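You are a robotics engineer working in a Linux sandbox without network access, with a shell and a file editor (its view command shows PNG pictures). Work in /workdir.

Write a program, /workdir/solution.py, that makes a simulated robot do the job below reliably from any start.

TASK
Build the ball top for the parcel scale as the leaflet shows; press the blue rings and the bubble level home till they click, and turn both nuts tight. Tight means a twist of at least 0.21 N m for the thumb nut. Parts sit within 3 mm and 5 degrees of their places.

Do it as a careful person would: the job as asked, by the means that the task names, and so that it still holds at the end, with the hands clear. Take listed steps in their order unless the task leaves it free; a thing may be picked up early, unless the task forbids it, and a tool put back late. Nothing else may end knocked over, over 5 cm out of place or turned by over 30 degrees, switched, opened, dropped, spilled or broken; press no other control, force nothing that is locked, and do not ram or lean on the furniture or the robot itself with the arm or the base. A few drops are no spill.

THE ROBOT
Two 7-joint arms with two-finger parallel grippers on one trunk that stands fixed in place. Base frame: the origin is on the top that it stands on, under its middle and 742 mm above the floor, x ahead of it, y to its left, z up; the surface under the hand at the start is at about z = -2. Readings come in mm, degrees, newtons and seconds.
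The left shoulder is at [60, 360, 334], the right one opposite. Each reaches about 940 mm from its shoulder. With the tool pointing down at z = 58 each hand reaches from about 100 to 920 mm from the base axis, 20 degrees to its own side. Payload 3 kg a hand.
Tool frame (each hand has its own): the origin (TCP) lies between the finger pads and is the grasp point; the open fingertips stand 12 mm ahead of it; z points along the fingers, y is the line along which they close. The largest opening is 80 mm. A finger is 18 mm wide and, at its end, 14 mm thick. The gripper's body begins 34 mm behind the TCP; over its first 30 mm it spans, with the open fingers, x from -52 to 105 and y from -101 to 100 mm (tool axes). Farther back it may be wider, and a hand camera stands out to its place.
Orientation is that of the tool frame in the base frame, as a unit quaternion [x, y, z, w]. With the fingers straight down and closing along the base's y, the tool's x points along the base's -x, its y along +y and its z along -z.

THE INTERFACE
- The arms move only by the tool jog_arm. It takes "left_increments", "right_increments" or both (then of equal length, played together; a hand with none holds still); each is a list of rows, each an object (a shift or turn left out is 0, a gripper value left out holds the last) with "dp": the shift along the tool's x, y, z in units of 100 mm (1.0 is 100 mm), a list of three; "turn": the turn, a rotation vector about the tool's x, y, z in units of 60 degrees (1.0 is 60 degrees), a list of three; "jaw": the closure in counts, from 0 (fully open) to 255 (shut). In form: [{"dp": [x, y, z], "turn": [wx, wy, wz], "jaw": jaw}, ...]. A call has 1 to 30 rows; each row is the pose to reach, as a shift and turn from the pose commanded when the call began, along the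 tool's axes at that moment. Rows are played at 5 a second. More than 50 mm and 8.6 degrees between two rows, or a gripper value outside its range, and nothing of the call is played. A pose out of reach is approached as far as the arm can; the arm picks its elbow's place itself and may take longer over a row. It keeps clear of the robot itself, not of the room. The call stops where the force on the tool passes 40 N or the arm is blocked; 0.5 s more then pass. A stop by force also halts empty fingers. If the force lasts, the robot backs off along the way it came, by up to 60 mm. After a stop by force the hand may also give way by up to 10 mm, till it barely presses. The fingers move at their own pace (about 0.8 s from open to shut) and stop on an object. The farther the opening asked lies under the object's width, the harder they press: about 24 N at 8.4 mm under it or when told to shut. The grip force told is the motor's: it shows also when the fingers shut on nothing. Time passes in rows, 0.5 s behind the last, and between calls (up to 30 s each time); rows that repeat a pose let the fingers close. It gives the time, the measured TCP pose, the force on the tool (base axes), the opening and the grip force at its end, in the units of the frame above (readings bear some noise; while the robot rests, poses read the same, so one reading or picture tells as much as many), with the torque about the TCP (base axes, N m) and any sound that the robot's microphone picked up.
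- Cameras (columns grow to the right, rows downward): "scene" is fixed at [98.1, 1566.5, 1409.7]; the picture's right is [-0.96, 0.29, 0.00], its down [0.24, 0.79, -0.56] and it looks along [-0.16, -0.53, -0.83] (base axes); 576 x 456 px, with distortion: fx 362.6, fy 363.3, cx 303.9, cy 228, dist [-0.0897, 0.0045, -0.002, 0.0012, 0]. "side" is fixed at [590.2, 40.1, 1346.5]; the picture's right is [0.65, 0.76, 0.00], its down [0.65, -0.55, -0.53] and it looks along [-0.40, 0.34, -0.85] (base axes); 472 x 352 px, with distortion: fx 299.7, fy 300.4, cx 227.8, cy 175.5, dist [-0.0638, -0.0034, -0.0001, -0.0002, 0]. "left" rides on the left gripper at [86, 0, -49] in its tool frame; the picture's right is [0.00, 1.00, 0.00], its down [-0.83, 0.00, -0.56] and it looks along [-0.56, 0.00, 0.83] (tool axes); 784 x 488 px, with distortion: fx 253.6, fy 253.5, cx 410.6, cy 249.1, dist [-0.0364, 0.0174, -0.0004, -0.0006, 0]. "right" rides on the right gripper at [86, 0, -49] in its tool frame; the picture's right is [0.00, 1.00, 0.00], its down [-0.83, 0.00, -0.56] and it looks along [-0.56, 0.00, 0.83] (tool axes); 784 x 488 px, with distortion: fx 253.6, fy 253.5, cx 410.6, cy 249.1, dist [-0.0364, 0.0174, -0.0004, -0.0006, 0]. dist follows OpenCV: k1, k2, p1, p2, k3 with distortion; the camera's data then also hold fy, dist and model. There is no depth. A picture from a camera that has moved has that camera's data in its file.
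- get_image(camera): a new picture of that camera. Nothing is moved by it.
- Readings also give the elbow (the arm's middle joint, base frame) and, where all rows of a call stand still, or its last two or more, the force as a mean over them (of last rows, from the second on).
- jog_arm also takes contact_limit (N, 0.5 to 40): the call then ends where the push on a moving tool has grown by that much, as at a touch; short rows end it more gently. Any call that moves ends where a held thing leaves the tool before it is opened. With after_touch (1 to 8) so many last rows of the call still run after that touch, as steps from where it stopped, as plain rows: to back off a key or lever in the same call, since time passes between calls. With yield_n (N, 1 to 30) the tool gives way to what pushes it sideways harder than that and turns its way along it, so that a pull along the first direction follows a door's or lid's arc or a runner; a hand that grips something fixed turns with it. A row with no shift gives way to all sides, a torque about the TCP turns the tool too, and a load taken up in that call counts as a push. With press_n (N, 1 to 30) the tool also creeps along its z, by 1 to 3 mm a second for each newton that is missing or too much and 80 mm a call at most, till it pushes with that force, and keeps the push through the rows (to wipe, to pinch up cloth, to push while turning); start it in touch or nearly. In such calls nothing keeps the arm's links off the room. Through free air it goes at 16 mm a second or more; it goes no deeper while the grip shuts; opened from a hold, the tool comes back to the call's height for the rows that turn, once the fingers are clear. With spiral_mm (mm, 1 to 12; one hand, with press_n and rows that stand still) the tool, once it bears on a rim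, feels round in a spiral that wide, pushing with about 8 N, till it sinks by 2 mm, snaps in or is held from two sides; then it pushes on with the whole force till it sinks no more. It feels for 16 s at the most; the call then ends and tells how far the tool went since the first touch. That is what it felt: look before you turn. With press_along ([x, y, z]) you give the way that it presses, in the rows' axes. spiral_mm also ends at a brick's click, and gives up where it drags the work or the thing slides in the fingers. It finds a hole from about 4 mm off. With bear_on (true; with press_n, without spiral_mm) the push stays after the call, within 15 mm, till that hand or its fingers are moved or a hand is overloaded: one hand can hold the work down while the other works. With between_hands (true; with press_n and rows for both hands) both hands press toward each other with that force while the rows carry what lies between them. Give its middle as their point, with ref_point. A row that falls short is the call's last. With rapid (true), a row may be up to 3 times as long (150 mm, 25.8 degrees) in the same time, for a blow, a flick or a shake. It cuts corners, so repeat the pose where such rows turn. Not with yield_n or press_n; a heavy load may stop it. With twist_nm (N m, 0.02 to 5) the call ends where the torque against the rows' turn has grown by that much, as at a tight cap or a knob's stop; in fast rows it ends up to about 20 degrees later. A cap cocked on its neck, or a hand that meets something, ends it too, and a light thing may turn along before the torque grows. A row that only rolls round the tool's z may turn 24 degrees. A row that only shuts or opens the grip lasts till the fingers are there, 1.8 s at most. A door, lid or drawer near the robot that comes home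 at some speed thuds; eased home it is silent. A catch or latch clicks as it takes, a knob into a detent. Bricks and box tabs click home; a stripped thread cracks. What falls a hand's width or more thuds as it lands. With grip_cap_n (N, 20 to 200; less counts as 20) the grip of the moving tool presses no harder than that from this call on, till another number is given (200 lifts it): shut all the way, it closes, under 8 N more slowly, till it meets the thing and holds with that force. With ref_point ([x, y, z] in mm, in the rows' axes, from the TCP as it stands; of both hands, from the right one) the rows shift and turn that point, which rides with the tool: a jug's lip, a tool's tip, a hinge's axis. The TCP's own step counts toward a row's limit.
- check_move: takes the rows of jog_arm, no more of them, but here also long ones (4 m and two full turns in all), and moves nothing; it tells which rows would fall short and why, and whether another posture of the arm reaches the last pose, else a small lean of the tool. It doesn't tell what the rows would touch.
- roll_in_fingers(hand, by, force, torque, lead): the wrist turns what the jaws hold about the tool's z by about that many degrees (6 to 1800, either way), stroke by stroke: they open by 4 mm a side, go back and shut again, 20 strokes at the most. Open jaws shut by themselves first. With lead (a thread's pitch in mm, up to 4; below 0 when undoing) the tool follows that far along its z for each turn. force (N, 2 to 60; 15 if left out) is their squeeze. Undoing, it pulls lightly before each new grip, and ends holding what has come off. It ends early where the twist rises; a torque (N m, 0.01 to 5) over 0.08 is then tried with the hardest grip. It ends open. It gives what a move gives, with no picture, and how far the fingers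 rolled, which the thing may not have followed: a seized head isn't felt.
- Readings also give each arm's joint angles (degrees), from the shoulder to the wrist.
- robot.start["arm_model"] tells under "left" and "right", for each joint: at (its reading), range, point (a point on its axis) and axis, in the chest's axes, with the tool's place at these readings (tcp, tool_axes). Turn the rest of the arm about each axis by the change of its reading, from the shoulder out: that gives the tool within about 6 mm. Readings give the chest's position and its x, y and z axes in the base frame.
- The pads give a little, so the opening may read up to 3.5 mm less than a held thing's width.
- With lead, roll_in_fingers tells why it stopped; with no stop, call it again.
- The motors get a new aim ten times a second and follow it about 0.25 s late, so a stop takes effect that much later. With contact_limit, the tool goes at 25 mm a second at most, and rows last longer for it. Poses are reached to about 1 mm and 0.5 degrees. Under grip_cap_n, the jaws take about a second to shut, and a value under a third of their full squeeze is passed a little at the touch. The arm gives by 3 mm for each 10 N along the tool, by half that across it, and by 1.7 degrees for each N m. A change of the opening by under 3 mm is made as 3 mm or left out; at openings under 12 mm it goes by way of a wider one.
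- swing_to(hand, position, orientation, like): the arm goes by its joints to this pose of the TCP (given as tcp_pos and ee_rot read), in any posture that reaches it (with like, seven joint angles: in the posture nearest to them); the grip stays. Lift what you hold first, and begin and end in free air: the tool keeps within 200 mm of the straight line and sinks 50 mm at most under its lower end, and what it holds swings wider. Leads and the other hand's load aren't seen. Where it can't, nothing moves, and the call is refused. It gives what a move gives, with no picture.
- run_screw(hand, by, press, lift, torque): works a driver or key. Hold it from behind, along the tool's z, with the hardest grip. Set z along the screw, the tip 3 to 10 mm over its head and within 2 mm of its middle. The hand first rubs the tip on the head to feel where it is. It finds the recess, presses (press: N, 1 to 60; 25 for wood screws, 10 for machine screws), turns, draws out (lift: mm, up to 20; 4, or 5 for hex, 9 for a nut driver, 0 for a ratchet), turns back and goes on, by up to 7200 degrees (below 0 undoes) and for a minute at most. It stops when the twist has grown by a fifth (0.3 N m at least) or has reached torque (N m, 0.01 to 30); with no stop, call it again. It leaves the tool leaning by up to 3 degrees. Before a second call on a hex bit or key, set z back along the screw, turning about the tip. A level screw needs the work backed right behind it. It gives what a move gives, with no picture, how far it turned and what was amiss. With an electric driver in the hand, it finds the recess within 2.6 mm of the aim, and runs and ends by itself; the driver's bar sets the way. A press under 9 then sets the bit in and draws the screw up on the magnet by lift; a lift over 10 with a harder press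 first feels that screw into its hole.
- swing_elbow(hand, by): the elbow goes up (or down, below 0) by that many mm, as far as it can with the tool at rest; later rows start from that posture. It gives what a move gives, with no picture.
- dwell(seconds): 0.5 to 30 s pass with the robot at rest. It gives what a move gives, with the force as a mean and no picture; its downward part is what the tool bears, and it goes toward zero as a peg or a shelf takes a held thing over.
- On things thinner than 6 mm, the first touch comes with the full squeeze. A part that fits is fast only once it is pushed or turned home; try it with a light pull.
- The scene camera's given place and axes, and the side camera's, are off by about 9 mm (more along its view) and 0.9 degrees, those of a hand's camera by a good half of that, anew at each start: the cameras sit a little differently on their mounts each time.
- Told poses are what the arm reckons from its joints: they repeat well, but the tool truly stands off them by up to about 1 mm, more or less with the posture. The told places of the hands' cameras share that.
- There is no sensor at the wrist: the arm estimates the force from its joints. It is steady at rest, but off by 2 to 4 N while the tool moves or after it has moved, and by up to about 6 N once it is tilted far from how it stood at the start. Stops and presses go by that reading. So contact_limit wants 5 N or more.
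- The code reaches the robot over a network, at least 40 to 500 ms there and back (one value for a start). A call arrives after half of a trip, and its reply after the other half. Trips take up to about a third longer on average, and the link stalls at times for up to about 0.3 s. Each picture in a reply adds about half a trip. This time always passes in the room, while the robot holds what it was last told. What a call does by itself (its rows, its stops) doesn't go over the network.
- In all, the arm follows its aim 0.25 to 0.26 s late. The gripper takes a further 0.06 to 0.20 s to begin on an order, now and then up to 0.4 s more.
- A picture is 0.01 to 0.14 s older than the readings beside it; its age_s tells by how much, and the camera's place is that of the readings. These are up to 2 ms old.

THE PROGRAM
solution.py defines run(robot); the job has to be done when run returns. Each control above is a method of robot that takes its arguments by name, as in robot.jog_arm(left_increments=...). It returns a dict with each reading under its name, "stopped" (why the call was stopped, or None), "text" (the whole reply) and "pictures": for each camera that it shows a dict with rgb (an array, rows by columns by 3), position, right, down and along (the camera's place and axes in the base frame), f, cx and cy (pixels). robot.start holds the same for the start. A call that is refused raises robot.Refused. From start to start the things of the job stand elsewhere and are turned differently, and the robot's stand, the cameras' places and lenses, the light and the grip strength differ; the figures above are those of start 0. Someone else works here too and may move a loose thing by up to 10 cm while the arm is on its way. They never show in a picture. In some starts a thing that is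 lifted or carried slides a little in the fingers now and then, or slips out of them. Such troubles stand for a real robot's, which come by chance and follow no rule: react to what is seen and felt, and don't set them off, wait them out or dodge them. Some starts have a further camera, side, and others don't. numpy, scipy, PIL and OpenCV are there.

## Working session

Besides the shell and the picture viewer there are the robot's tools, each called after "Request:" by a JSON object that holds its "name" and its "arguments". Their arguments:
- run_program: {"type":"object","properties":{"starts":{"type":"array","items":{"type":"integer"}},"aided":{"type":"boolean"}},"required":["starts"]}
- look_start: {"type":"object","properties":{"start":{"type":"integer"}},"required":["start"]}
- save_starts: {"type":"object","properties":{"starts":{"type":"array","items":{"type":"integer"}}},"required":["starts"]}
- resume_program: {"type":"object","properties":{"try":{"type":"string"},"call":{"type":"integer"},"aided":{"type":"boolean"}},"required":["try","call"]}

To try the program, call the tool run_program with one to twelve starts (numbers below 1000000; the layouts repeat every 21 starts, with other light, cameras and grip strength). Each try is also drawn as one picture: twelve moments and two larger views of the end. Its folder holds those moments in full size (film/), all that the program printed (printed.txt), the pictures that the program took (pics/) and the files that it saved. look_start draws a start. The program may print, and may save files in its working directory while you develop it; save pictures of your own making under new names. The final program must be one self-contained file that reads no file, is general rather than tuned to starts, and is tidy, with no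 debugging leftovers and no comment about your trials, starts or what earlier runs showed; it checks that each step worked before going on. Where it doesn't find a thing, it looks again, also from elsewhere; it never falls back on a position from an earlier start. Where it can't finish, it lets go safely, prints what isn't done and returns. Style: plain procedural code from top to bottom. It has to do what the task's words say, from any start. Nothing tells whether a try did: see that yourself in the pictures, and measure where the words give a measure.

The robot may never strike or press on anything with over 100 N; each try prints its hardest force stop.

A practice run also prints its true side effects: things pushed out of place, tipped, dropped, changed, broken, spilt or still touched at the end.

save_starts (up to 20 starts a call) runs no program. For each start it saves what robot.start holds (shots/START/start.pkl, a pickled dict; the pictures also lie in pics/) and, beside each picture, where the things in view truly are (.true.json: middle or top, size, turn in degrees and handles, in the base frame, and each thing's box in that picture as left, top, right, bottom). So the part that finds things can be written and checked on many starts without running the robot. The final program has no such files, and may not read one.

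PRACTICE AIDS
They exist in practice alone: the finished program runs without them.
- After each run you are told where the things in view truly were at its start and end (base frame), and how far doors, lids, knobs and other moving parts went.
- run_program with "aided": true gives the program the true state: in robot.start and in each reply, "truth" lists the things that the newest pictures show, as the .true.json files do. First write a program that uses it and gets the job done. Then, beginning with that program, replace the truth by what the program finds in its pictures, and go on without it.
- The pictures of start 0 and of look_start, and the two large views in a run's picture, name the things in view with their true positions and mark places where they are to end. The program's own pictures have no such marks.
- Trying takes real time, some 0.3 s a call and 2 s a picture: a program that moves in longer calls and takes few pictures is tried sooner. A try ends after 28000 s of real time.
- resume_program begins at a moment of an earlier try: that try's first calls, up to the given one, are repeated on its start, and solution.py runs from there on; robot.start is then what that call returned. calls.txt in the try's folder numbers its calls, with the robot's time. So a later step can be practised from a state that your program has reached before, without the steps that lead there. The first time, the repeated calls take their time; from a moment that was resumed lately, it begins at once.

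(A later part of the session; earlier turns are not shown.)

```bash
cd /workdir && cat src/80_place.py src/90_run.py
```

```text
# ---------------------------------------------------------------- setting in

def see_held(w, hold, view):
    """Measures anew how the part lies in the fingers, where it may have slid, and masks it in the picture.

    A ball's outline is too faint to tell its distance, so it is only looked for across the line of sight.
    """
    expected, bar = held_pose(hold, view.tool), hold.kind == "bar"
    shifts = shift_grid(5, 0.5, 8) @ turn([0, 0, expected[3]]).T
    if hold.kind == "ball":
        shifts = shift_grid(0, 0, 5)[:, 2:] * unit(np.cross(view.tool[0] - camera_pose(view)[0], view.tool[1][:, 1]))
    pose, fit = likeliest_shift(hold.kind, [view], expected, shifts, 0.5 if hold.kind == "ball" else 3)
    if fit > 0.2:
        if hold.kind != "ball":
            pose = fit_part(hold.kind, [view], pose, (2, 1, 2, 0.01 + 0.3 * bar, 0.01 + bar), (3 + 3 * bar, 2))[0]
        vars(hold).update(vars(make_hold(hold.kind, hold.hand, pose, view.tool)))
        note_load(w, hold)
    w.robot.note("   held", hold.kind, round(fit, 2), (pose - expected)[:3] @ pose_axes(expected), (pose - expected)[3:])
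    ahead = w.load[hold.hand][w.load[hold.hand][:, 0] < CAMERA_IN_TOOL[0] + 30]
    corners = project(view, view.tool[0] + ahead @ view.tool[1].T).clip(-2000, 3000)
    cv2.fillConvexPoly(view.clear, cv2.convexHull(np.rint(corners).astype(np.int32)), 0)


def track_platter(w, views):
    """Measures the platter's pose anew, also if someone has moved it; gives how far it has moved, or None."""
    pose, share = fit_platter(w, views, w.platter, (3, 3, 1, 2, 0.001))
    w.robot.note("   platter", round(share, 2), pose[:4] - w.platter[:4])
    if share < (0.4 if np.abs(pose[:4] - w.platter[:4]).max() < 2 else 0.55):
        pose = spot_platter(w, views[0], 0.6, 3)
        if pose is None:
            return None
    moved = np.abs(pose[:4] - w.platter[:4]).max()
    w.platter, w.bench = pose, pose[2] - PLATTER_TOP
    if moved > 3:
        note_obstacles(w)
    return moved


def bring_over(w, hold, spot):
    """Carries a part to just above its spot and lines it up by eye; tells whether that worked."""
    hand, entry = hold.hand, KINDS[hold.kind].entry
    for _ in range(3):
        plan = plan_setting(w, hold, spot)
        if not plan or not swing(w, hand, plan.joints):
            return False
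        for go, height in ((move, 18), (steer, 10), (steer, 4)):
            if height > 4:
                view = take_picture(w, hand)
                see_held(w, hold, view)
                moved = track_platter(w, [view])
                if moved is None:
                    return False
                if moved > 8:
                    break
            place, axes = tool_for(hold, on_platter(w, spot, entry + height), w.platter[3] + plan.yaw)
            if not go(w, hand, place, axes, speed=3 * height + 10) or not holding(w, hold):
                return False
        else:
            w.robot.note("   off", (held_pose(hold, pose_of(w, hand))[:3] - on_platter(w, spot, entry)) @ pose_axes(held_pose(hold, pose_of(w, hand))))
            return True
    return False


def push_till_click(w, hand):
    """Pushes down from a touch, harder each time, with no more travel than the arm's give and the click take up."""
    for force in (12, 20, 30):
        if not w.clicked:
            feel_down(w, hand, 2.5 + 0.25 * force, speed=5, force=force)
    return w.clicked


def lower(w, hold, lowest):
    """Lowers a held part, on past passing touches, till its base is that low or it rests; gives how low it got."""
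    for _ in range(4):
        before = base_height(w, hold)
        if before < lowest + 1 or feel_down(w, hold.hand, before - lowest) or base_height(w, hold) > before - 1.5:
            break
    w.robot.note("   base", round(base_height(w, hold), 1))
    return base_height(w, hold)


def insert(w, hold):
    """Lowers a lined-up part into its place, feeling for the way in where it catches; tells whether it went in."""
    lowest = release_height(hold)
    inside = lowest + (8 if hold.kind in ("cup", "nut") else 4)
    for reach in (3, 4, 3, None):
        if lower(w, hold, lowest) < inside or w.clicked:
            return holding(w, hold)
        if not reach or hold.kind == "ball" or not holding(w, hold):
            break
        play(w, hold.hand, [{}] * 8, press_n=4, spiral_mm=reach, press_along=(-hold.axes[:, 2]).tolist())
        if base_height(w, hold) < inside + 1.4 * (hold.kind == "nut"):
            return holding(w, hold)
    return False


def press_home(w, hand, kind, spot):
    """Presses on a ring or the level with the fingertips; tells whether it clicked."""
    axes = tool_axes(heading(-w.aim[hand][1][:, 0]))
    top = on_platter(w, spot, KINDS[kind].seat + KINDS[kind].height + FINGERTIP)
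    move(w, hand, top + 16 * UP, axes, speed=60)
    set_opening(w, hand, 25 if kind == "ring" else 0)
    steer(w, hand, top + 8 * UP, axes, speed=30)
    feel_down(w, hand, 12, speed=5)
    push_till_click(w, hand)
    w.robot.note("   fingertips", w.clicked, pose_of(w, hand)[0] - top)
    move(w, hand, top + HOVER * UP, axes, speed=100)
    return w.clicked


def roll_room(w, hand):
    """How far the tool can roll about its axis from here, backward and forward."""
    (place, axes), room = w.aim[hand], []
    for way in (-1, 1):
        joints, angle = joints_of(w, hand), 0
        while angle < 360:
            rolled = axes @ turn([0, 0, way * (angle + 10)])
            joints, reached = solve_joints(hand, joints, place, rolled, 4)
            spare = np.minimum(joints - JOINT_RANGE[0], JOINT_RANGE[1] - joints)[0]
            if (not reached or (spare < [3, 3, 3, 2, 3, 3, 20]).any()
                    or arm_gap(w, hand, joints, joints_of(w, OTHER[hand]), JOG_MARGIN) < 7
                    or hand_room(w, place[None], rolled[None], hand_outline(NUT_OPENING)[FINGER_POINTS:]) < 2):
                break
            angle += 10
        room.append(angle)
    return room


def roll(w, hand, angle, step=22.0, sink=0.0, **options):
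    """Rolls the tool about its axis, clockwise from above, by a step a row."""
    count = min(int(abs(angle) / step) + 1, 30)
    return play(w, hand, [{"dp": [0, 0, sink * k / count / 100], "turn": [0, 0, angle * k / count / 60]}
                          for k in range(1, count + 1)], **options)


def start_thread(w, hold, angle):
    """Turns a nut about its own axis, however it lies in the fingers, with a light push."""
    turns = np.linspace(0, -angle * hold.axes[:, 2], int(angle / 8) + 2)[1:]
    shifts = [hold.offset - turn(vector) @ hold.offset - hold.axes[:, 2] for vector in turns]
    play(w, hold.hand, [{"dp": (shift / 100).tolist(), "turn": (vector / 60).tolist()}
                        for shift, vector in zip(shifts, turns)], twist_nm=0.4)


def stroke(w, hand, angle, step, limit):
    """Turns the gripped nut and lets go; tells whether it resisted with the limit or let the fingers slip."""
    roll(w, hand, angle, step, twist_nm=limit)
    resisted, loaded = "torque grew" in w.reading["text"], w.reading[hand + "_moment"][2]
    set_opening(w, hand, NUT_OPENING)
    w.robot.note("   stroke", angle, resisted, round(loaded - w.reading[hand + "_moment"][2], 2))
    return resisted or abs(loaded - w.reading[hand + "_moment"][2]) > 1.2 * TIGHT


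def tighten(w, hold):
    """Runs a nut down its stud stroke by stroke till it is tight; tells whether it is."""
    hand, nut = hold.hand, KINDS["nut"]
    home = np.append(held_pose(hold, pose_of(w, hand))[:2], w.bench + nut.seat + nut.grip)
    turned = min(roll_room(w, hand)[1], 160)
    start_thread(w, hold, turned)
    set_opening(w, hand, NUT_OPENING)
    while turned < 11 * 360:
        move(w, hand, home + max(5 - turned / 360, -0.5) * UP, tool_axes(heading(-w.aim[hand][1][:, 0])))
        roll(w, hand, -(roll_room(w, hand)[0] // 30 * 30 or 20))
        angle = max(roll_room(w, hand)[1], 20)
        if grip(w, hand) < nut.width - 4:
            break
        if stroke(w, hand, angle, 22, 1.4 * TIGHT) and turned > 3.5 * 360:
            roll(w, hand, -min(roll_room(w, hand)[0], 60))
            grip(w, hand)
            if stroke(w, hand, 30, 3, 1.7 * TIGHT):
                return True
        turned += angle
    return False


def bulge(view, pose):
    """By how much the middle of a ball's place outshines what is round it; the flat floor of an empty cup doesn't."""
    chart = make_chart(pose, 10, 0.5)
    grey, distance = flatten(view, chart, pose[2] + GLINT_HEIGHT)[0].mean(2), np.hypot(*(chart.points - pose[:2]).T)
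    return grey[distance < 6].max() / (np.percentile(grey[(distance > 7.5) & (distance < 9)], 90) + 1) - 1


def in_place(w, kind, spot, views):
    """Whether the pictures show a part of that kind on its spot."""
    pose = seat_pose(w, kind, spot)
    if not views:
        return False
    if kind == "ball":
        score = np.median([bulge(view, pose) for view in views])
    elif kind == "bar":
        score = likeliest_shift(kind, views, pose, shift_grid(2, 2, 0), 3)[1]
    else:
        score = max(part_score(kind, views, make_chart(pose, 30, 1.25), pose[2] + rise)[20:29, 20:29].max()
                    for rise in ((0, 4, 8) if kind == "nut" else (0,)))
    w.robot.note("   check", kind, spot, round(score, 2))
    return score > 0.42


def set_in(w, hold, spot):
    """Puts a held part in its place, makes it fast and lets go; tells whether that felt and looks right."""
    hand, kind, w.clicked = hold.hand, KINDS[hold.kind], False
    if not bring_over(w, hold, spot):
        return False
    done = insert(w, hold)
    if done:
        w.robot.note("   in", (held_pose(hold, pose_of(w, hand))[:3] - on_platter(w, spot, 0)) @ pose_axes(held_pose(hold, pose_of(w, hand))))
        if hold.kind in CLICKING:
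            done = push_till_click(w, hand)
        if hold.kind == "nut":
            done = tighten(w, hold)
        let_go(w, hand, kind.width + 9)
    shift_by(w, hand, (kind.entry + HOVER - base_height(w, hold)) * UP, speed=100 if done else 50)
    if not done:
        return False
    view = take_picture(w, hand)
    track_platter(w, [view])
    return w.clicked or in_place(w, hold.kind, spot, [view])


def make_fast(w, kind, spot):
    """Presses home or tightens a part that already lies on its spot; tells whether it is fast."""
    if kind != "nut" and (kind not in CLICKING or w.clicked):
        return True
    plan = plain_setting(w, kind, spot)
    if not plan or not approach(w, plan):
        return False
    track_platter(w, [take_picture(w, plan.hand)])
    if kind in CLICKING:
        return press_home(w, plan.hand, kind, spot)
    move(w, plan.hand, plan.place + 7 * UP, speed=16, contact_limit=8)
    grip(w, plan.hand)
    tight = holding(w, plan.hold) and tighten(w, plan.hold)
    let_go(w, plan.hand, NUT_OPENING)
    withdraw(w, plan)
    return tight


# ---------------------------------------------------------------- the job

def new_world(robot):
    w = SimpleNamespace(robot=robot, reading=robot.start, bench=-4.0, random=np.random.default_rng(0),
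                        mount={hand: np.zeros(6) for hand in SIDE}, load={hand: np.zeros((0, 3)) for hand in SIDE},
                        clicked=False, built=[], parts=[], misses=[], dropped=set(), backdrops={}, wall=None,
                        rest_inward=0, tall=np.zeros(MAP_SHAPE, np.float32), reserved=np.zeros(MAP_SHAPE, bool))
    w.aim = {hand: pose_of(w, hand) for hand in SIDE}
    w.dead_ends = {hand: [] for hand in SIDE}
    w.bracket = {hand: told_bracket(w, hand) for hand in SIDE}
    return w


def take_stock(w):
    """Surveys the bench, and takes the platter and the parts out of the room's map, since they will move."""
    views = survey(w)
    list_parts(w, views, w.platter, 540)
    for base in (0, PLATTER_TOP):
        note_backdrop(w, views, base)
    points = map_points()
    w.front = min(pose[:2] @ w.wall[0] for pose in [w.platter] + [part.pose for part in w.parts])
    covered = np.any([platter_footprint(w, points, 10)] + [footprint(p.kind, p.pose, points, 8) for p in w.parts], 0)
    w.room[((w.room < 3.5) | covered) & (w.tall == 0) & (w.room < WALL_HEIGHT)] = 0
    count, labels = cv2.connectedComponents(np.uint8(w.room > 0))
    sizes = np.bincount(labels[grow(np.uint8(covered), 24) == 0], minlength=count)
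    w.room[(sizes[labels] < 4) & (w.room < 45)] = 0
    note_obstacles(w)


def look_about(w, middle, reach=260.0):
    """Finds the platter and the loose parts round a place anew; gives the pictures."""
    hand, bearing = w.main, heading(middle[:3] - shoulder(w.main))
    use_hand(w, hand)
    set_opening(w, hand, 80)
    views = [look_at(w, hand, middle, 290, bearing + yaw, slant)
             for yaw, slant in ((0, 4), (-70, 22), (-25, 26), (25, 26), (70, 22))]
    views = list(filter(None, views))
    if views:
        track_platter(w, views)
        list_parts(w, views, middle, reach)
        note_obstacles(w)
    w.robot.note("   looked about", len(views), [k for k in KINDS if missing(w, k)], [(p.kind, *p.pose[:3].round().tolist(), round(float(p.score), 2)) for p in w.parts if p.score < 0.7 or p.pose[2] > 10])
    return views


def choose_part(w, kind, spot):
    """The grasp of the part of a kind that is easiest to get, or None; the resting arm may have to turn for it."""
    best, parts = None, sorted((part for part in w.parts if part.kind.endswith(kind)), key=lambda part: -part.score)
    for bearing in (0, 45, None):
        w.rest_inward = bearing
        for part in parts if bearing is None or plain_setting(w, kind, spot) else ():
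            grasp = None if best and best.cost < 5 else choose_grasp(w, part, spot)
            if grasp:
                grasp.cost += 10 * misses(w, part)
                best = grasp if not best or grasp.cost < best.cost else best
        if best:
            break
    return best


def search_bench(w):
    """Finds the platter and all the loose parts anew."""
    use_hand(w, w.main)
    set_opening(w, w.main, 80)
    views = look_closely(w)
    if views:
        track_platter(w, views[3:] + views[:3])
        list_parts(w, views, w.platter, 680)
        note_obstacles(w)
    w.robot.note("   looked everywhere", len(views), [k for k in KINDS if missing(w, k)], [(p.kind, *p.pose[:3].round().tolist(), round(float(p.score), 2)) for p in w.parts if p.score < 0.7 or p.pose[2] > 10])


def fetch(w, grasp, spot):
    """Picks up a part and sets it in, or else puts it where it is easier to take; tells whether it is in."""
    kind = grasp.part.kind.split()[-1]
    w.robot.note("STEP", grasp.part.kind.replace("stray ", "S").replace("fallen ", "F").replace("upturned ", "U"), spot, grasp.part.pose[:3], grasp.hand, round(grasp.cost, 1), grasp.direct, grasp.opening, "pitch", round(np.degrees(np.arcsin(grasp.axes[2, 0]))), *grasp.dbg)
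    if not approach(w, grasp):
        return False
    hold = pick_up(w, grasp.part, grasp)
    w.misses.append(grasp.part.pose[:3])
    if hold and hold.kind == kind and grasp.direct and set_in(w, hold, spot):
        return True
    if hold and hold.kind in LYING and abs(hold.axes[0, 2]) > 0.1:
        reckon_upright(w, hold)
    if hold and hold.kind not in (kind, *LYING, *STRAYS):
        hold = hand_over(w, hold, kind)
    if hold and holding(w, hold):
        setting = plain_setting(w, kind, spot)
        if any(holding(w, hold) and put_down(w, hold, setting.hand if setting else w.main) for _ in range(3)):
            if grasp.direct or hold.kind in STRAYS:
                look_about(w, w.platter if grasp.direct else w.parts[-1].pose)
            return False
        if holding(w, hold):
            raise Unfinished(f"there is no way on with the {kind}")
    w.robot.note("FAILED")
    w.dropped.add(kind)
    released = hold and not len(w.load[hold.hand])
    w.load = {hand: np.zeros((0, 3)) for hand in SIDE}
    if not released:
        look_about(w, pose_of(w, hold.hand)[0] if hold else grasp.part.pose)
    return False


def move_aside(w, part):
    """Puts a loose part on a free patch of the bench; tells whether there was a way to try that."""
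    grasp = choose_grasp(w, part, None)
    if grasp:
        fetch(w, grasp, KINDS[part.kind.split()[-1]].spots[0])
    return bool(grasp)


def free_part(w, kind):
    """Moves a part of that kind by any grip, or else a loose part that crowds it; tells whether there was a way."""
    for part in [part for part in w.parts if part.kind.endswith(kind)]:
        crowding = [other for other in w.parts if other is not part
                    and footprint(other.kind, other.pose, part.pose[:2], KINDS[kind].radius + 30)]
        if any(move_aside(w, other) for other in crowding):
            return True
        if part.kind in LYING:
            middle = placed(line(0 * UP, KINDS[kind].height * UP, 1), LYING[part.kind][0])
            part.pose[:2] = placed(middle, part.pose)[0, 0, :2]
        if kind != "bar":
            part.kind = "stray " + kind
            w.dropped.add(kind)
            if move_aside(w, part):
                return True
    return False


def make_room(w):
    """Slides the platter to where the hands can get at all its spots, after moving the loose parts out of its way."""
    for _ in range(9):
        shift = plan_shift(w)
        blockers = in_the_way(w, shift)
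        w.robot.note("SHIFT", shift, [(p.kind, p.pose[:2].round()) for p in blockers], awkwardness(w, np.array([0 * shift, shift])).round())
        if not shift.any():
            break
        w.reserved = swept(w, map_points(), shift, 45)
        if not blockers:
            slide_platter(w, np.append(shift, 0))
        elif not any(move_aside(w, part) for part in blockers):
            break
    w.reserved[:] = False


def build_step(w, kind, spot):
    """Gets one part in. While one of its kind is missing, that may lie on this very spot, or anywhere on the bench."""
    w.dead_ends, w.clicked = {hand: [] for hand in SIDE}, False
    for _ in range(10):
        if missing(w, kind) and in_place(w, kind, spot, look_about(w, w.platter)):
            if make_fast(w, kind, spot):
                return
        else:
            if missing(w, kind):
                search_bench(w)
            grasp = choose_part(w, kind, spot)
            if not grasp and not any(w.dead_ends.values()) and not free_part(w, kind):
                raise Unfinished(f"no {kind} is in sight and in reach")
            if not grasp:
                w.dead_ends = {hand: [] for hand in SIDE}
            elif fetch(w, grasp, spot):
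                return
    raise Unfinished(f"the {kind} wouldn't go in")


def build(w):
    w.robot.save(w)
    make_room(w)
    for kind in KINDS:
        for spot in KINDS[kind].spots:
            if not any(part.kind == kind and part.spot == spot for part in w.built):
                w.robot.save(w)
                build_step(w, kind, spot)
                w.built.append(SimpleNamespace(kind=kind, spot=spot))


def stand_clear(w):
    """Sets down what a hand still holds, right where it is, and takes the arms away."""
    for hand in SIDE:
        if len(w.load[hand]):
            place = w.aim[hand][0]
            feel_down(w, hand, place[2] - w.bench)
            let_go(w, hand, w.reading[hand + "_opening"] + 9)
            move(w, hand, place, speed=80)
        park(w, hand)


def run(robot):
    w = new_world(robot)
    try:
        take_stock(w)
        build(w)
        print("The ball top is built.")
    except (Unfinished, robot.Refused) as reason:
        lacking = {kind: len(KINDS[kind].spots) - sum(part.kind == kind for part in w.built) for kind in KINDS}
        print(f"Not finished: {reason}. Not fitted:", ", ".join(f"{n} x {kind}" for kind, n in lacking.items() if n))
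    stand_clear(w)
```

```bash
cd /workdir && cat src/85_shift.py; cat sol_dev.py; cat inject.py; cat aq.sh; cat ld.py; cat t85.py; cat t86.py; cat ed.py
```

```text
# ---------------------------------------------------------------- making room round the platter

def awkwardness(w, shifts):
    """For each shift of the platter, by how much its spots lie out of easy reach and its studs too near the robot."""
    spots = np.array([on_platter(w, spot)[:2] for spot in STUDS + [BAR_SPOT] + CUP_HOLES])[:, None] + shifts
    radii = np.array([np.linalg.norm(spots - shoulder(hand)[:2], axis=2) for hand in SIDE])
    crowding = np.maximum(250 - radii.min(0), 185 - np.linalg.norm(spots, axis=2))[:3]
    return np.maximum(335 - radii, radii - 770).min(0).clip(0).sum(0) + 2 * crowding.clip(0).sum(0)


def swept(w, points, shift, margin):
    """Which of the points on the bench the platter passes over in a straight shift."""
    return np.any([platter_footprint(w, points - step, margin) for step in np.linspace(0, shift, 25)[1:]], 0)


def in_the_way(w, shift):
    return [part for part in w.parts
            if swept(w, (part.pose[:3] + part_outline(part.kind) @ pose_axes(part.pose).T)[:, :2], shift, 6).any()]


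def plan_shift(w):
    """The shift of the platter that is most worth its trouble; it may be none at all."""
    shifts = make_chart(np.zeros(2), 320, 10).points.reshape(-1, 2)
    costs = awkwardness(w, shifts) + np.linalg.norm(shifts, axis=1) / 10
    barred = map_points()[(w.room > 0) | (np.abs(map_points() @ w.wall[0] - w.front + 30) < CELL)]
    barred = barred[platter_footprint(w, barred, 340) & ~platter_footprint(w, barred, 10)]
    least, best = awkwardness(w, np.zeros((1, 2)))[0] - 60, np.zeros(2)
    for k in np.argsort(costs):
        if costs[k] < least and not swept(w, barred, shifts[k], 8).any():
            cost = costs[k] + sum(25 if part.kind in ("ball", "bar") else 12 for part in in_the_way(w, shifts[k]))
            if cost < least:
                least, best = cost, shifts[k]
    return best


def slide_plans(w, shift):
    """The ways in which a hand, with its fingers in two of the holes, can take the platter through a shift."""
    for hand, pair, way, pitch in product(SIDE, HANDLES, (1, -1), (0, 12, -12, 24, -24)):
        first, second = (on_platter(w, spot, PLATTER_TOP + 20) for spot in pair[::way])
        axes = tool_axes(heading(second - first) + 90, pitch)[None]
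        place = (first + second) / 2 - axes[:, :, 2] * [4, 4, 0]
        cost = abs(pitch) / 6 + sum(cramp(w, place + share * shift, axes, WEB_OPENING) for share in (0.5, 1))
        plan = best_pose(w, hand, place, axes, cost, WEB_OPENING, HOVER)
        if plan:
            joints = plan.joints[None]
            for _ in range(4):
                joints, cost = rate_postures(w, hand, joints, np.linspace(0, shift / 4, 5)[1:], 1)
                plan.cost += cost[0] / 2
            if plan.cost < COLLISION:
                yield plan


def slide_platter(w, shift):
    """Puts the fingers into two holes of the platter and slides it over the bench."""
    plan = min(slide_plans(w, shift), key=lambda option: option.cost, default=None)
    if not plan or not approach(w, plan):
        return
    hand, before = plan.hand, w.platter[:3]
    moved = track_platter(w, [take_picture(w, hand)])
    if moved is None or moved > 4:
        return
    steer(w, hand, plan.place + w.platter[:3] - before, plan.axes, speed=60)
    if feel_down(w, hand, 20, speed=6, force=10) and grip(w, hand) > 55:
        start = pose_of(w, hand)[0]
        shift_by(w, hand, shift, speed=40)
        w.platter[:2] += (pose_of(w, hand)[0] - start)[:2]
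    let_go(w, hand, plan.opening)
    shift_by(w, hand, LIFT * UP, speed=60)
    track_platter(w, [take_picture(w, hand)])
    note_obstacles(w)
import sys,os; sys.path.insert(0,'/workdir')
import main
from log import Log,restore
def run(robot):
    robot=Log(robot)
    if robot.start['time']>5:
        f=min((l.split() for l in open('/workdir/resume.txt')),key=lambda l:abs(float(l[0])-robot.start['time']))[1]; robot.n=int(f.split('state')[-1][:-2])+(robot.start is not robot._r.start)
        main.told_bracket=lambda w,h:None; main.take_stock=lambda w:(restore(w,f),main.note_obstacles(w))
        mr=main.make_room; main.make_room=lambda w:w.built or mr(w)
        if os.path.exists('/workdir/exp.py'):
            import exp; main.build=exp.build
    elif 'truth' in robot.start:
        import inject; inject.install()
    main.run(robot)
"""dev: my own drops, to test the recovery"""
import main
from main import *
P=dict(cup=.3,ball=.04,ring=.3,level=.6,bar=.5,nut=.75)
def install():
    rng=np.random.default_rng(); S=SimpleNamespace(due=False); swing0,step0=main.swing,main.build_step; bad=set()
    def swing(w,hand,goal):
        if not (S.due and len(w.load[hand])): return swing0(w,hand,goal)
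        S.due=False; outline=np.vstack([hand_outline(60),w.load[hand]])
        if rng.random()>.35:
            way=find_way(w,hand,goal,np.vstack([hand_outline(w.reading[hand+'_opening']),w.load[hand]]))
            if way is not None:
                way=short_legs(w,hand,way,outline)
                for j in way[:-1]: swing_leg(w,hand,j)
                q=joints_of(w,hand); swing_leg(w,hand,q+rng.uniform(.3,1)*(way[-1]-q))
        p,a=w.aim[hand]; op=w.reading[hand+'_opening']
        for _ in range(60):
            v=turn([0,0,rng.uniform(0,360)])@[rng.uniform(4,22),0,3]; t=rng.uniform(-3.5,3.5,3)
            ps=p+np.outer(range(1,5),v); ax=a@turn(np.outer(range(1,5),t))
            q,ok=solve_joints(hand,np.tile(joints_of(w,hand),(4,1)),ps,ax,10)
            if ok.all() and hand_room(w,ps,ax,outline).min()>=4 and arm_gap(w,hand,q,joints_of(w,OTHER[hand])).min()>2: break
        else: v=t=np.zeros(3)
        rows=[dict(dp=(a.T@v*k/100).tolist(),turn=(t*k/60).tolist()) for k in range(1,5)]; rows[2]['jaw']=jaw_counts(op+14)
        play(w,hand,rows); play(w,hand,[{}]*2); move(w,hand,p,a,opening=0); play(w,hand,[{'jaw':255}]*2)
        w.robot.note(w.robot.n,'0s/0 INJECT',hand[0],p,'left the tool'); return False
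    def step(w,kind,spot):
        if spot in bad or kind=='nut' and BAR_SPOT in bad: return 'skip'
        S.due=rng.random()<P[kind]
        try: step0(w,kind,spot)
        except Unfinished as e:
            w.robot.note('GAVEUP',kind,e); print('GAVEUP',kind,e,w.robot.n); bad.add(spot); w.robot.save(w); stand_clear(w)
            if missing(w,kind): w.parts.append(SimpleNamespace(kind=kind,pose=np.array([-400.,1400,0,0,0]),score=0))
            return 'skip'
    def build(w):
        w.robot.save(w); main.make_room(w)
        for kind in KINDS:
            for spot in KINDS[kind].spots:
                if not any(p.kind==kind and p.spot==spot for p in w.built):
                    w.robot.save(w)
                    if not step(w,kind,spot): w.built.append(SimpleNamespace(kind=kind,spot=spot))
    main.swing,main.build=swing,build
#!/bin/sh
# aq.sh run from to: log with joints
sed -n "/^$2 /,/^$3 /p" runs/$1/log.txt | grep -v "^saved" | sed -e 's/np.[a-z]*64//g' -e 's/ Mz [^ ]*//' -e 's/ [0-9]*s\/[0-9]* / /' -e 's/  */ /g' -e 's/stopped in row \([0-9]*\) ([a-z]* hand):/STOP\1/' -e 's/F changed by as much.*/touch/' -e 's/(the readings are.*//' -e 's/jog_a //' -e 's/\[ /[/g' -e 's/ \]/]/g'| cut -c1-${4:-200}
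"""dev: load a run's views"""
import pickle,glob,cv2,numpy as np,time,sys
from main import *
from tr import truth
import main
_s=pickle.load(open('/workdir/shots/0/start.pkl','rb')); _b={h:told_bracket(SimpleNamespace(reading=_s),h) for h in SIDE}; _tb=main.told_bracket
main.told_bracket=lambda w,h: _tb(w,h) if h in (w.reading.get('pictures') or {}) else _b[h]
np.set_printoptions(precision=2,suppress=True,linewidth=170)
def load(d,count=None):
    meta=pickle.load(open(d+'/meta.pkl','rb'))[:count]
    f=sorted(glob.glob(d+'/pics/*left.png')+glob.glob(d+'/pics/*right.png'),key=lambda s:int(s.split('/')[-1].split('_')[0])); f=[x for x in f if '/000_' not in x]
    w=new_world(SimpleNamespace(start=meta[0]['reading'])); views=[]
    for m,x in zip(meta,f):
        w.reading=m['reading']; h=m['hand']
        v=make_view(w,h,dict(m['pic'],rgb=cv2.imread(x)[:,:,::-1])); v.meta=m; v.file=x; views.append(v)
    return w,views
def show(ims,cols=1,name='a',sc=1):
    ims=[np.clip(i,0,255).astype(np.uint8) for i in ims]; ims=[np.dstack([i]*3) if i.ndim==2 else i for i in ims]
    ims+=[ims[0]*0]*(-len(ims)%cols)
    im=np.vstack([np.hstack(ims[i:i+cols]) for i in range(0,len(ims),cols)])[:,:,::-1]
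    cv2.imwrite(f'v/{name}.png',cv2.resize(im,None,fx=sc,fy=sc,interpolation=cv2.INTER_AREA if sc<1 else cv2.INTER_CUBIC))
def ready(d):
    w,V=load(d)
    for v in V:
        w.platter=spot_platter(w,v)
        if w.platter is not None: break
    w.platter=fit_platter(w,V,w.platter,(20,20,20,20,.001),calibrate=True)[0]; w.bench=w.platter[2]-30
    return w,V
def hcol(H): return cv2.applyColorMap(np.clip(np.sqrt(np.maximum(H,0))*13,0,255).astype(np.uint8),cv2.COLORMAP_TURBO)[...,::-1]*(H>0)[...,None]
def roomim(w,H=None,step=2,u=(-300,520),v=750):
    H=w.room if H is None else H
    U,Vv=np.meshgrid(np.arange(u[1],u[0],-step),np.arange(v,-v,-step),indexing='ij')
    P=w.platter[:2]+np.stack([U,Vv],-1)@turn([0,0,w.ahead])[:2,:2].T
    im=hcol(H)
    if 0:
        L=np.zeros(MAP_SHAPE,bool); L[cells(w.dbg[1])]=1; im[L&(H<=0)]=70
    return np.ascontiguousarray(im[cells(P)])
def world(d,fresh=False):
    "the state after the survey, cached"
    import os
    w,V=load(d,34); n=[i for i,v in enumerate(V) if camera_pose(v)[0][2]<300]; V=V[:n[0]] if n else V; w.reading=V[-1].meta["reading"]
    hi=[v for v in V if camera_pose(v)[0][2]>450]; low=[v for v in V if camera_pose(v)[0][2]<=450]; f=d+'/world.pkl'
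    if os.path.exists(f) and not fresh:
        s=pickle.load(open(f,'rb')); w.mount['left'][:]=s.pop('m'); w.__dict__.update(s)
        for v in V: mask_robot(v); v.clear=clear_sight(w,v,w.tall,50)
    else:
        measure_mount(V[:1])
        for v in V:
            w.platter=spot_platter(w,v)
            if w.platter is not None: break
        w.ahead=(w.platter[3]+60)%90-60; w.main='left'
        w.platter=fit_platter(w,hi,w.platter,(20,20,20,20,.001),calibrate=True)[0]; print(d,'high',w.platter,w.mount['left'])
        measure_room(w,V); print('    all',w.platter,w.mount['left'],'tall',w.tall.max())
        pickle.dump(dict(m=w.mount['left'],**{k:getattr(w,k) for k in 'platter ahead main bench room tall wall'.split()}),open(f,'wb'))
    return w,low,hi
def state(d,n=None):
    import zlib
    ns=sorted(int(f.split('state')[-1][:-2]) for f in glob.glob(d+'/state*.z')); k=max(x for x in ns if n is None or x<=n)
    s=pickle.loads(zlib.decompress(open(f'{d}/state{k}.z','rb').read())); w=new_world(SimpleNamespace(start=s['reading'],note=lambda *a:None)); w.__dict__.update(s); return w
_meta={}
def metas(d):
    if d not in _meta:
        f=sorted(glob.glob(d+'/pics/*left.png')+glob.glob(d+'/pics/*right.png'),key=lambda s:int(s.split('/')[-1].split('_')[0])); f=[x for x in f if '/000_' not in x]
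        M=pickle.load(open(d+'/meta.pkl','rb')); _meta[d]=list(zip(M,f[len(f)>len(M):]))
    return _meta[d]
def pic(d,i,w=None):
    m,x=metas(d)[i]; w=w or state(d,m['n']-1); w.reading=m['reading']
    v=make_view(w,m['hand'],dict(m['pic'],rgb=cv2.imread(x)[:,:,::-1])); v.meta=m; return w,v
def overlay(v,pts,sc=1,col=(255,0,0),im=None):
    if im is None: im=cv2.resize(np.clip(np.float32(v.rgb)*(.6+.4*v.clear[...,None]),0,255).astype(np.uint8),None,fx=sc,fy=sc,interpolation=cv2.INTER_CUBIC)
    for p in (project(v,pts)+.5)*sc-.5:
        if abs(p).max()<1e4: cv2.circle(im,tuple(np.rint(p*16).astype(int)),16,col,-1,cv2.LINE_AA,4)
    return im
def events(d):
    "(picture index, kind, spot, following note) for the pictures of the steps"
    L=open(d+'/log.txt').read().split('\n'); kind=None
    for i,l in enumerate(L):
        if l.startswith('STEP'): kind=l.split()[1]; spot=eval(l[l.index('('):l.index(')')+1])
        if ' pic ' in l and kind: yield int(l.split()[2]),kind,spot,(L[i+1].split()+[''])[0]
from t83 import *
import os
def prep(d,n=None):
    sv,out=sets(d); w=state(d,n)
    if not w.backdrops:
        if not os.path.exists(d+'/bd.pkl'):
            w0=state(d,min(int(f.split('state')[-1][:-2]) for f in glob.glob(d+'/state*.z')))
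            V=[v for v in (pic(d,i,w0)[1] for i in sv) if camera_pose(v)[0][2]<450]
            for b in (0,30): note_backdrop(w0,V,b)
            pickle.dump(w0.backdrops,open(d+'/bd.pkl','wb'))
        w.backdrops=pickle.load(open(d+'/bd.pkl','rb'))
    return w
def after(d,k):
    n,p,ids=sets(d)[1][k]; w=prep(d,n); w.robot.note=print
    L=open(d+'/log.txt').read().split('\n'); i=[i for i,l in enumerate(L) if l.startswith(f'{n} ')][0]; s=[l for l in L[:i] if l.startswith('STEP')][-1]
    home=np.array(s[s.index('[')+1:s.index(']')].split(),float); kind=s.split()[1].lstrip('FUS'); w.dropped={kind}
    near=min((q for q in w.parts if q.kind.endswith(kind)),key=lambda q:np.linalg.norm(q.pose[:3]-home)); w.parts=[q for q in w.parts if q is not near]
    vs=[pic(d,i,w)[1] for i in ids]; t=time.time(); list_parts(w,vs,p,260); note_obstacles(w)
    print('==',d,round(time.time()-t),[(q.kind,q.pose.round().tolist(),round(float(q.score),2)) for q in w.parts if q.kind.endswith(kind)])
    return w,kind
if __name__=='__main__':
  for d,k in [('049_start135',-1),('049_start133',-1),('044_start126',-1),('040_start33',-1),('040_start23',-1),('044_start131',0)]: after('runs/'+d,k)
from t85 import *
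import main
def fake(w,g,spot): print('FETCH',g.part.kind,g.part.pose,g.hand,g.cost,g.opening,'pitch',round(np.degrees(np.arcsin(g.axes[2,0]))),g.dbg)
main.fetch=fake
for d,k in [('049_start135',-1),('049_start133',-1)]:
    w,kind=after('runs/'+d,k); w.parts=[p for p in w.parts if p.kind!=kind]; t=time.time()
    g=choose_part(w,kind,KINDS[kind].spots[-1]); print(time.time()-t)
    if g: fake(w,g,None)
    print(free_part(w,kind),time.time()-t)
def sub(f,a,b):
    import glob
    f=glob.glob('src/'+f+'*')[0] if f[0].isdigit() else f
    s=open(f).read(); assert s.count(a)==1,(f,s.count(a),a); open(f,'w').write(s.replace(a,b))
def fun(f,name,text):
    "replace a whole function"
    import glob,re
    f=glob.glob('src/'+f+'*')[0]; s=open(f).read(); m=re.search(r'^def '+name+r'\(.*?(?=^\n\n\S|\Z)',s,re.S|re.M); assert m,name
    open(f,'w').write(s[:m.start()]+text.lstrip('\n')+s[m.end():] if text else s[:m.start()-2]+s[m.end():])
```

```bash
cd /workdir && cat log.py; cat sm.py; python sm.py 050; ls runs/050_start3 | head -30
```

```text
"""dev: logging proxy round the robot; saves views with readings"""
import numpy as np, pickle, time
np.set_printoptions(precision=1,suppress=True,linewidth=200)
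class Log:
    def __init__(s,robot):
        s._r=robot; s.Refused=robot.Refused; s.start=robot.start
        if 'left_tcp_pos' not in s.start: s.start=robot.dwell(seconds=.5)
        s.last=s.start; s.f=open('log.txt','w'); s.n=0; s.t0=time.time(); s.meta=[]
    def note(s,*a): print(*a,file=s.f,flush=True)
    def save(s,w):
        import zlib
        d={k:v for k,v in w.__dict__.items() if k not in('robot','hand_maps','arm_map')}; d['reading']={k:v for k,v in w.reading.items() if k!='pictures'}
        open(f'state{s.n}.z','wb').write(zlib.compress(pickle.dumps(d),1)); s.note('saved',s.n)
    def __getattr__(s,name):
        def call(**kw):
            s.n+=1
            h=kw.get('hand') or kw.get('camera') or ('left' if 'left_increments' in kw else 'right')
            try: r=getattr(s._r,name)(**kw)
            except s.Refused as e: s.n-=1; s.note(s.n,name,h,'REFUSED',e,np.array(kw.get('position',0)),np.array(kw.get('like',0))); raise
            if name=='get_image':
                p=r['pictures'][h]
                s.meta.append(dict(n=s.n,hand=h,pic={k:v for k,v in p.items() if k!='rgb'},reading={k:v for k,v in s.last.items() if k.startswith(('left_','right_'))},truth=r.get('truth')))
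                pickle.dump(s.meta,open('meta.pkl','wb')); s.note(s.n,'pic',len(s.meta)-1,h)
            elif h+'_tcp_pos' in r:
                s.last=r
                extra=[l.replace('the commanded pose','cp').replace('the force on the tool','F')[:110] for l in r['text'].split('\n') if not l.startswith(('left_','right_','chest','time','head','left joints','right joints','stops so far'))]
                s.note(s.n,f"{r['time']:.0f}s/{time.time()-s.t0:.0f}",name[:5],h[0],*[f'{k[:5]}={v}' for k,v in kw.items() if isinstance(v,(int,float))],np.array(r[h+'_tcp_pos']),'F',np.array(r[h+'_wrist_force']).round().astype(int),'Mz',r[h+'_moment'][2],'op',r[h+'_opening'],'q',np.round(r[h+'_joint angles']).astype(int),
                       ('dq %.0f'%np.abs(np.array(kw['like'])-r[h+'_joint angles']).max()) if 'like' in kw else '',*extra)
            return r
        return call
def restore(w,f,keep=('reading',)):
    import zlib
    w.__dict__.update({k:v for k,v in pickle.loads(zlib.decompress(open(f,'rb').read())).items() if k not in keep})
"""sm.py NNN... : one-glance summary of runs"""
import sys,glob,re,numpy as np
for a in sys.argv[1:]:
  for d in sorted(glob.glob(f'runs/{a}*')):
    o=[]; st=[]
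    for l in open(d+'/log.txt'):
        t=l.split(); n=t[0]
        if n=='STEP': m=re.search(r'\] (\w)\w+ ([\d.]+) (\w+) \S+ pitch (\S+)',l); o.append('|'+t[1][:2]+('R' if m[1]=='r' else '')+(m[4] if m[4]!='0' else '')+('~' if m[3]=='False' else ''))
        elif n=='FAILED': o.append(f' FAIL@{last}')
        elif n=='check': o.append(f'({t[-1]})' if t[-1][-1]!=')' and float(t[-1])<.6 else '')
        elif n=='looked': o.append(' look'+t[1][0])
        elif n=='fingertips': o.append(' tips'+t[1][0])
        elif n=='stroke':
            st.append(int(t[1]))
            if t[2]=='True' or abs(float(t[3]))>.25: o.append(f' {sum(st)}:{t[2][0]}{t[3]}')
        elif n=='held':
            v=np.array(re.findall(r'-?[\d.]+',l)[1:],float)
            if np.abs(v).max()>2: o.append(f' held{v.round().astype(int)}')
        elif n.isdigit():
            last=n
            if 'left the tool' in l: o.append(f' SLIP@{n}')
            if 'thud' in l: o.append(f' THUD@{n}')
            if 'spira=' in l: o.append('s')
            if 'out of reach' in l: o.append(f' SHORT@{n}')
            if 'passed' in l or 'blocked' in l: o.append(f' HIT@{n}')
        elif n not in('saved','spotted','platter','seen','off','in','base'): o.append(' '+' '.join(t[:3]))
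        if n=='STEP': st=[]
    print(d[5:],re.sub(' +',' ',''.join(o)))
050_start1  SHIFT [0. 0.]|cu SLIP@85 FAIL@86 looka|cu|cu|cu SLIP@146 FAIL@146 looka|cu|cu-12|Fc36~ SLIP@205 FAIL@206 looka|cu SLIP@225 FAIL@226 looka|cu|ba|ba|ba|ba|ba|ri|ri SLIP@391 FAIL@391 looka|ri held[ 3 0 -2 0 0]s|ri SLIP@446 FAIL@446 looka|ri|ri-12 SLIP@496 FAIL@496 looka|ri|ri-12|le SLIP@569 FAIL@569 looka|le-12s|ba SLIP@628 FAIL@628 looka|Fb9~|ba|nu SLIP@705 FAIL@705 looka|nu 2120:T-0.05 2150:T-0.17|nu 2110:T-0.09 2140:T-0.04
050_start11  SHIFT [0. 0.]|cu|cu SLIP@104 FAIL@104 looka|cu|cu~|cu~|cu~|cu~|Fc-24~ FAIL@189 looka|Fc-24~|cu|cu|cu|ba|ba|ba|ba(0.32) FAIL@356 looka(0.55)|ba|ri HIT@404|ri|ri SLIP@442 FAIL@442 looka|ri SLIP@462 THUD@462 FAIL@462 looka|ri|ri-12|Sr~ THUD@529 SLIP@532 FAIL@532 looka|ri|le SLIP@583 FAIL@583 looka GAVEUP level no|ba|nu SLIP@629 FAIL@629 looka|nu 910:T0.02 2430:T-0.25 2460:T-0.28|nu SLIP@725 FAIL@725 looka|Un12~|Un~|nu 300:T0.01 1520:T0.02 1850:T0.03 2190:T0.03 2540:T-0.02 2870:T-0.06 2900:T-0.21
050_start13  SHIFT [0. 0.]|cu FAIL@86 looka|cus|cu SLIP@143 FAIL@143 looka|cu|cu-12|cu-12|Fc-24~ SLIP@229 FAIL@230 looka|Fc-24~ SLIP@249 FAIL@250 looka looka(0.17) looke|Fc-24~ SLIP@330 FAIL@331 looka looka(0.15) looke|Fc-24~ SLIP@410 FAIL@411 looka looka(0.17) looke|Fc-24~ SLIP@490 FAIL@491 looka looka(0.18) looke|Fc-24~ SLIP@570 FAIL@571 looka looka(0.16) looke|Fc-24~ SLIP@650 FAIL@651 looka looka(0.16) looke|Fc-24~ SLIP@731 FAIL@732 looka looka(0.14) looke|Fc-24~ SLIP@811 FAIL@812 looka looka(0.14) looke|Fc-24~ SLIP@892 FAIL@893 looka GAVEUP cup the|ba|ba|ba(0.52)|ba|ri SLIP@998 FAIL@998 looka|ri|ri HIT@1049|ri HIT@1071|ri12|leR THUD@1112 SLIP@1115 FAIL@1115 looka|leR|ba(0.49)|nu THUD@1195 SLIP@1198 FAIL@1198 looka|Un~|nu 2100:T-0.13 2130:T-0.22(0.59)|nuR THUD@1319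 SLIP@1322 FAIL@1322 looka|Fn-12~|nu FAIL@1351 looka|Un~|nu 2100:T-0.05 2130:T-0.25
050_start2  SHIFT [0. 0.]|cu|cu held[-1 0 3 0 0]|cu|cu held[-1 0 2 0 0]|cu held[-1 0 2 0 0]|ba|ba|ba|ba|ba-12|ri SLIP@280 FAIL@280 looka|ri HIT@309|ri|ri SLIP@345 FAIL@345 looka looka(0.52) tipsF looka(0.54) HIT@399 tipsF looka(0.57) HIT@421 tipsF looka HIT@443 tipsF looka HIT@465 tipsF looka HIT@487 tipsF looka HIT@509 tipsF looka HIT@531 tipsF looka HIT@553 tipsF GAVEUP ring the|ri|ri-12|le SLIP@623 FAIL@623 looka|Ul~|Ul~|Ul~|Ul~|Ul~|Ul~|Ul~ looka(0.0) looke|Ul~ looka(0.0) looke|Ul~ GAVEUP level the|ba THUD@953 SLIP@956 FAIL@956 looka|Fb3~|bass|nu THUD@1026 SLIP@1029 FAIL@1029 looka|nu 1510:T0.05 2450:T-0.42 2480:T-0.16|nu THUD@1122 SLIP@1125 FAIL@1125 looka|Un~ looka(-0.0) looke|Un~ looka(-0.0) looke|nu 300:T0.03 1510:T0.0 1840:T-0.01 2480:T-0.15 2510:T-0.19
050_start3  SHIFT [0. 0.]|cu|cu|cuR|cu-12s|cuR-36~|cuR-12|ba|ba|ba|ba|baR|ri-12 THUD@327 SLIP@330 FAIL@330 looka|ri|riR|ri HIT@406 FAIL@408 looka HIT@431 tipsT|ri THUD@444 SLIP@447 FAIL@447 looka|ri|riR HIT@498|leR SLIP@515 FAIL@515 looka|FlR~|Fl-33~|le FAIL@564 looka|Ul~|le FAIL@608 looka|Ul~ SLIP@634 FAIL@638 looka GAVEUP level no|ba SLIP@666 FAIL@666 looka|Fb~|ba|nu THUD@743 SLIP@746 FAIL@746 looka|nu 2100:T0.05 2130:T-0.06|Fn-12~ FAIL@826 looka|Fn24~ THUD@846 SLIP@849 FAIL@849 looka|Un~|nu 2100:T-0.03 2130:T-0.19
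050_start4  SHIFT [0. 0.]|cu FAIL@85 looka|cu|cu SLIP@131 FAIL@131 looka|cus|cu THUD@172 SLIP@175 FAIL@175 looka|cu FAIL@190 looka looka(0.3)|cu-12|cuR-24 held[-2 0 0 0 0]|Sc~ looka|Uc~|cuR|ba|ba|ba(0.19) FAIL@396 looka|ba12|ba12|ri|ri|ri SLIP@512 FAIL@512 looka|riR held[-3 0 3 0 0]s|riR HIT@568|riR-12|le|ba(0.46)|nu SLIP@659 FAIL@659 looka|nu 2090:T-0.25 2120:T-0.37|Un~|nu 900:T-0.03 1200:T0.02 2390:T-0.37 2420:T-0.32
calls.txt
film
film.png
log.txt
meta.pkl
pics
printed.txt
solution.py
state113.z
state142.z
state173.z
state216.z
state239.z
state257.z
state275.z
state293.z
state314.z
state362.z
state384.z
state432.z
state478.z
state501.z
state650.z
state651.z
state733.z
state74.z
state817.z
state95.z
```

```bash
cd /workdir && sh aq.sh 050_start3 385 410 260; echo; sh aq.sh 050_start3 420 433 260; echo; sh aq.sh 050_start3 490 501 260; grep -n -i "88" runs/050_start3/printed.txt | head; cat runs/050_start3/printed.txt | tail -5
```

```text
385 swing r [452.2 -77.9 455.8] F [1 0 0] op 47.9 q [34 -14 2 116 -2 78 -64] dq 1
386 swing r [274. -360.1 672.7] F [1 0 0] op 47.9 q [0 -45 0 105 0 120 0] dq 0
387 l [274.5 360.3 671.9] F [0 -1 1] op 52.4 q [0 -45 0 105 0 120 0] 
388 swing l [330.9 -185.6 250.4] F [0 0 1] op 52.4 q [61 15 2 111 -1 54 -35] dq 2
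389 swing l [331.3 -185.7 90.2] F [-2 -1 1] op 52.4 q [64 31 0 114 0 35 -36] dq 0
390 pic 87 left
 seen again ring 0.81 0.8 [0. 0.2 -0.]
391 l [331.3 -185.1 47.] F [-1 0 2] op 52.4 q [63 36 0 113 0 31 -35] 
392 l [331.5 -185.5 39.3] F [0 -1 1] op 52.4 q [63 37 0 113 0 30 -36] 
393 l conta=6 [331.6 -185.3 9.7] F [1 0 1] op 52.4 q [63 41 0 111 -1 28 -36] 
394 l [331.6 -185.3 9.8] F [1 0 1] op 38.9 q [63 41 0 111 -1 28 -36] 
395 l [331.7 -184.8 89.8] F [-1 -2 -1] op 38.9 q [64 31 -1 114 1 35 -36] 
396 swing l [287.6 141. 104.] F [0 -2 1] op 38.9 q [-27 -40 89 165 72 42 -170] dq 3
397 pic 88 left
 held ring 0.77 [0. 0.1 0.4] [-0. -0.]
 platter 0.75 [0.2 0.5 0. -0.2]
398 l [287.5 141.1 71.2] F [0 0 2] op 38.9 q [-38 -37 102 163 79 37 -175] 
399 pic 89 left
 held ring 0.57 [0. 0. -0.] [-0. -0.]
 platter 0.75 [0. -0.3 0. 0.1]
400 l [287.8 141.4 63.8] F [0 0 1] op 38.9 q [-40 -38 105 162 80 37 -176] 
401 l [288.3 140.8 57.6] F [-2 0 2] op 38.9 q [-42 -38 108 161 83 36 -177] 
 off [-0.3 0.3 4.1]
402 l conta=6 [288.4 140.7 44.] F [0 0 2] op 38.9 q [-46 -39 112 160 86 36 -180] STOP7 touch
403 l conta=6 [288.4 140.7 44.1] F [0 0 2] op 38.9 q [-46 -39 112 160 86 36 -180] STOP1 touch
 base 34.6
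 in [-0.5 0.4 34.6]
404 l conta=12 [288.7 140.7 44.] F [-2 0 4] op 38.9 q [-46 -39 112 160 86 36 -180] STOP4 touch
405 l conta=20 [288.6 140.4 41.5] F [-2 0 19] op 38.9 q [-47 -40 113 160 87 36 -180] 
406 l conta=30 [288.9 140.5 37.1] F [0 0 4] op 38.6 q [-48 -40 114 159 88 36 -181] STOP5 F passed its limit at 88 N 
407 l [288.9 140.6 37.1] F [0 1 0] op 47.6 q [-48 -40 114 159 88 36 -181] 
408 l [288.5 141. 103.2] F [0 0 -1] op 47.6 q [-27 -37 89 165 70 40 -169] 
FAILED
409 l [288.5 140.9 103.1] F [0 -1 -1] op 80.1 q [-27 -37 89 165 70 40 -169] 
410 swing l [315.7 104.1 207.4] F [-2 -1 0] op 80.1 q [40 -8 5 146 1 65 0] dq 5

420 swing l [273.5 359.9 672.6] F [-2 0 0] op 80.1 q [0 -45 0 105 0 120 0] dq 0
421 r [274.8 -359.6 672.5] F [0 0 0] op 47.9 q [0 -45 0 105 0 120 0] 
422 swing r [477.9 -90.3 472.3] F [0 -1 0] op 47.9 q [31 -12 2 111 0 81 -19] dq 2
423 swing r [287.1 141.3 104.1] F [1 0 0] op 47.9 q [65 22 1 127 -1 31 -38] dq 1
424 pic 95 right
 platter 0.72 [-0. -0.1 0.2 -0.]
425 r [287.9 140.4 67.4] F [0 1 2] op 47.9 q [64 26 1 127 -1 27 -38] 
426 r [287.8 140.5 67.2] F [1 1 1] op 24.9 q [64 27 1 127 -1 27 -38] 
427 r [287.5 140.6 59.6] F [1 1 1] op 24.9 q [64 28 1 126 -1 26 -38] 
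428 r conta=6 [287.5 140.9 53.] F [1 0 1] op 24.9 q [64 29 1 126 -1 25 -38] STOP12 touch
429 r conta=12 [287.6 141.1 53.] F [1 0 1] op 24.9 q [64 29 1 126 -1 25 -38] STOP6 touch
430 r conta=20 [287.4 141.8 52.5] F [0 -2 16] op 24.9 q [64 29 1 126 -1 25 -38] 
431 r conta=30 [287.4 141.4 52.] F [-1 -3 11] op 24.9 q [64 29 2 126 -2 25 -38] heard: snap STOP11 F passed its limit at 42 N 
 fingertips True [-0.1 1. 0.5]
432 r [287.3 139.8 100.6] F [1 -1 0] op 24.9 q [63 22 2 128 -2 30 -38] 
STEP ring (-80, -52) [329.5 -12.8 -5.4] left 0.6 True 52.0 pitch 0 [0 0 16 0 280] 0 [(4), (5)] [0. 0. 80.]
433 swing r [480.5 -93. 470.2] F [1 1 0] op 24.9 q [31 -12 1 111 0 80 -19] dq 0

490 pic 107 right
 held ring 0.64 [-0.3 -0. -0.3] [0. -0.]
 platter 0.84 [-0.1 0.2 0.5 0.1]
491 r [213.1 192.7 72.3] F [0 -1 1] op 38.6 q [59 30 14 121 -14 30 -20] 
492 pic 108 right
 held ring 0.66 [-0.3 0.1 0.2] [0. -0.]
 platter 0.85 [0.3 0.3 0.3 0.1]
493 r [213. 192.6 65.2] F [1 -1 0] op 38.6 q [60 30 14 121 -14 30 -19] 
494 r [212.9 193.3 58.5] F [0 0 1] op 38.6 q [60 32 14 121 -15 29 -20] 
 off [0.5 0.2 3.9]
495 r conta=6 [213.7 193.3 44.6] F [0 0 1] op 38.6 q [60 33 13 120 -16 28 -19] STOP7 touch
 base 34.0
 in [0.3 -0.6 34.]
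496 r conta=12 [213.6 193.8 44.5] F [0 0 2] op 38.6 q [60 33 13 120 -16 28 -19] STOP6 touch
497 r conta=20 [213.5 193.8 44.2] F [-2 -4 16] op 38.6 q [60 33 13 120 -16 28 -19] 
498 r conta=30 [213.2 193.7 43.] F [0 -1 2] op 38.6 q [60 34 13 120 -16 28 -19] heard: snap STOP10 F passed its limit at 42 N 
499 r [213.2 193.7 43.] F [1 0 0] op 47.6 q [60 34 13 120 -16 28 -19] 
500 r [213.2 193.3 104.7] F [2 -1 0] op 47.6 q [58 26 16 122 -13 34 -21] 
501 pic 109 right
GAVEUP level no level is in sight and in reach 650
The ball top is built.
```

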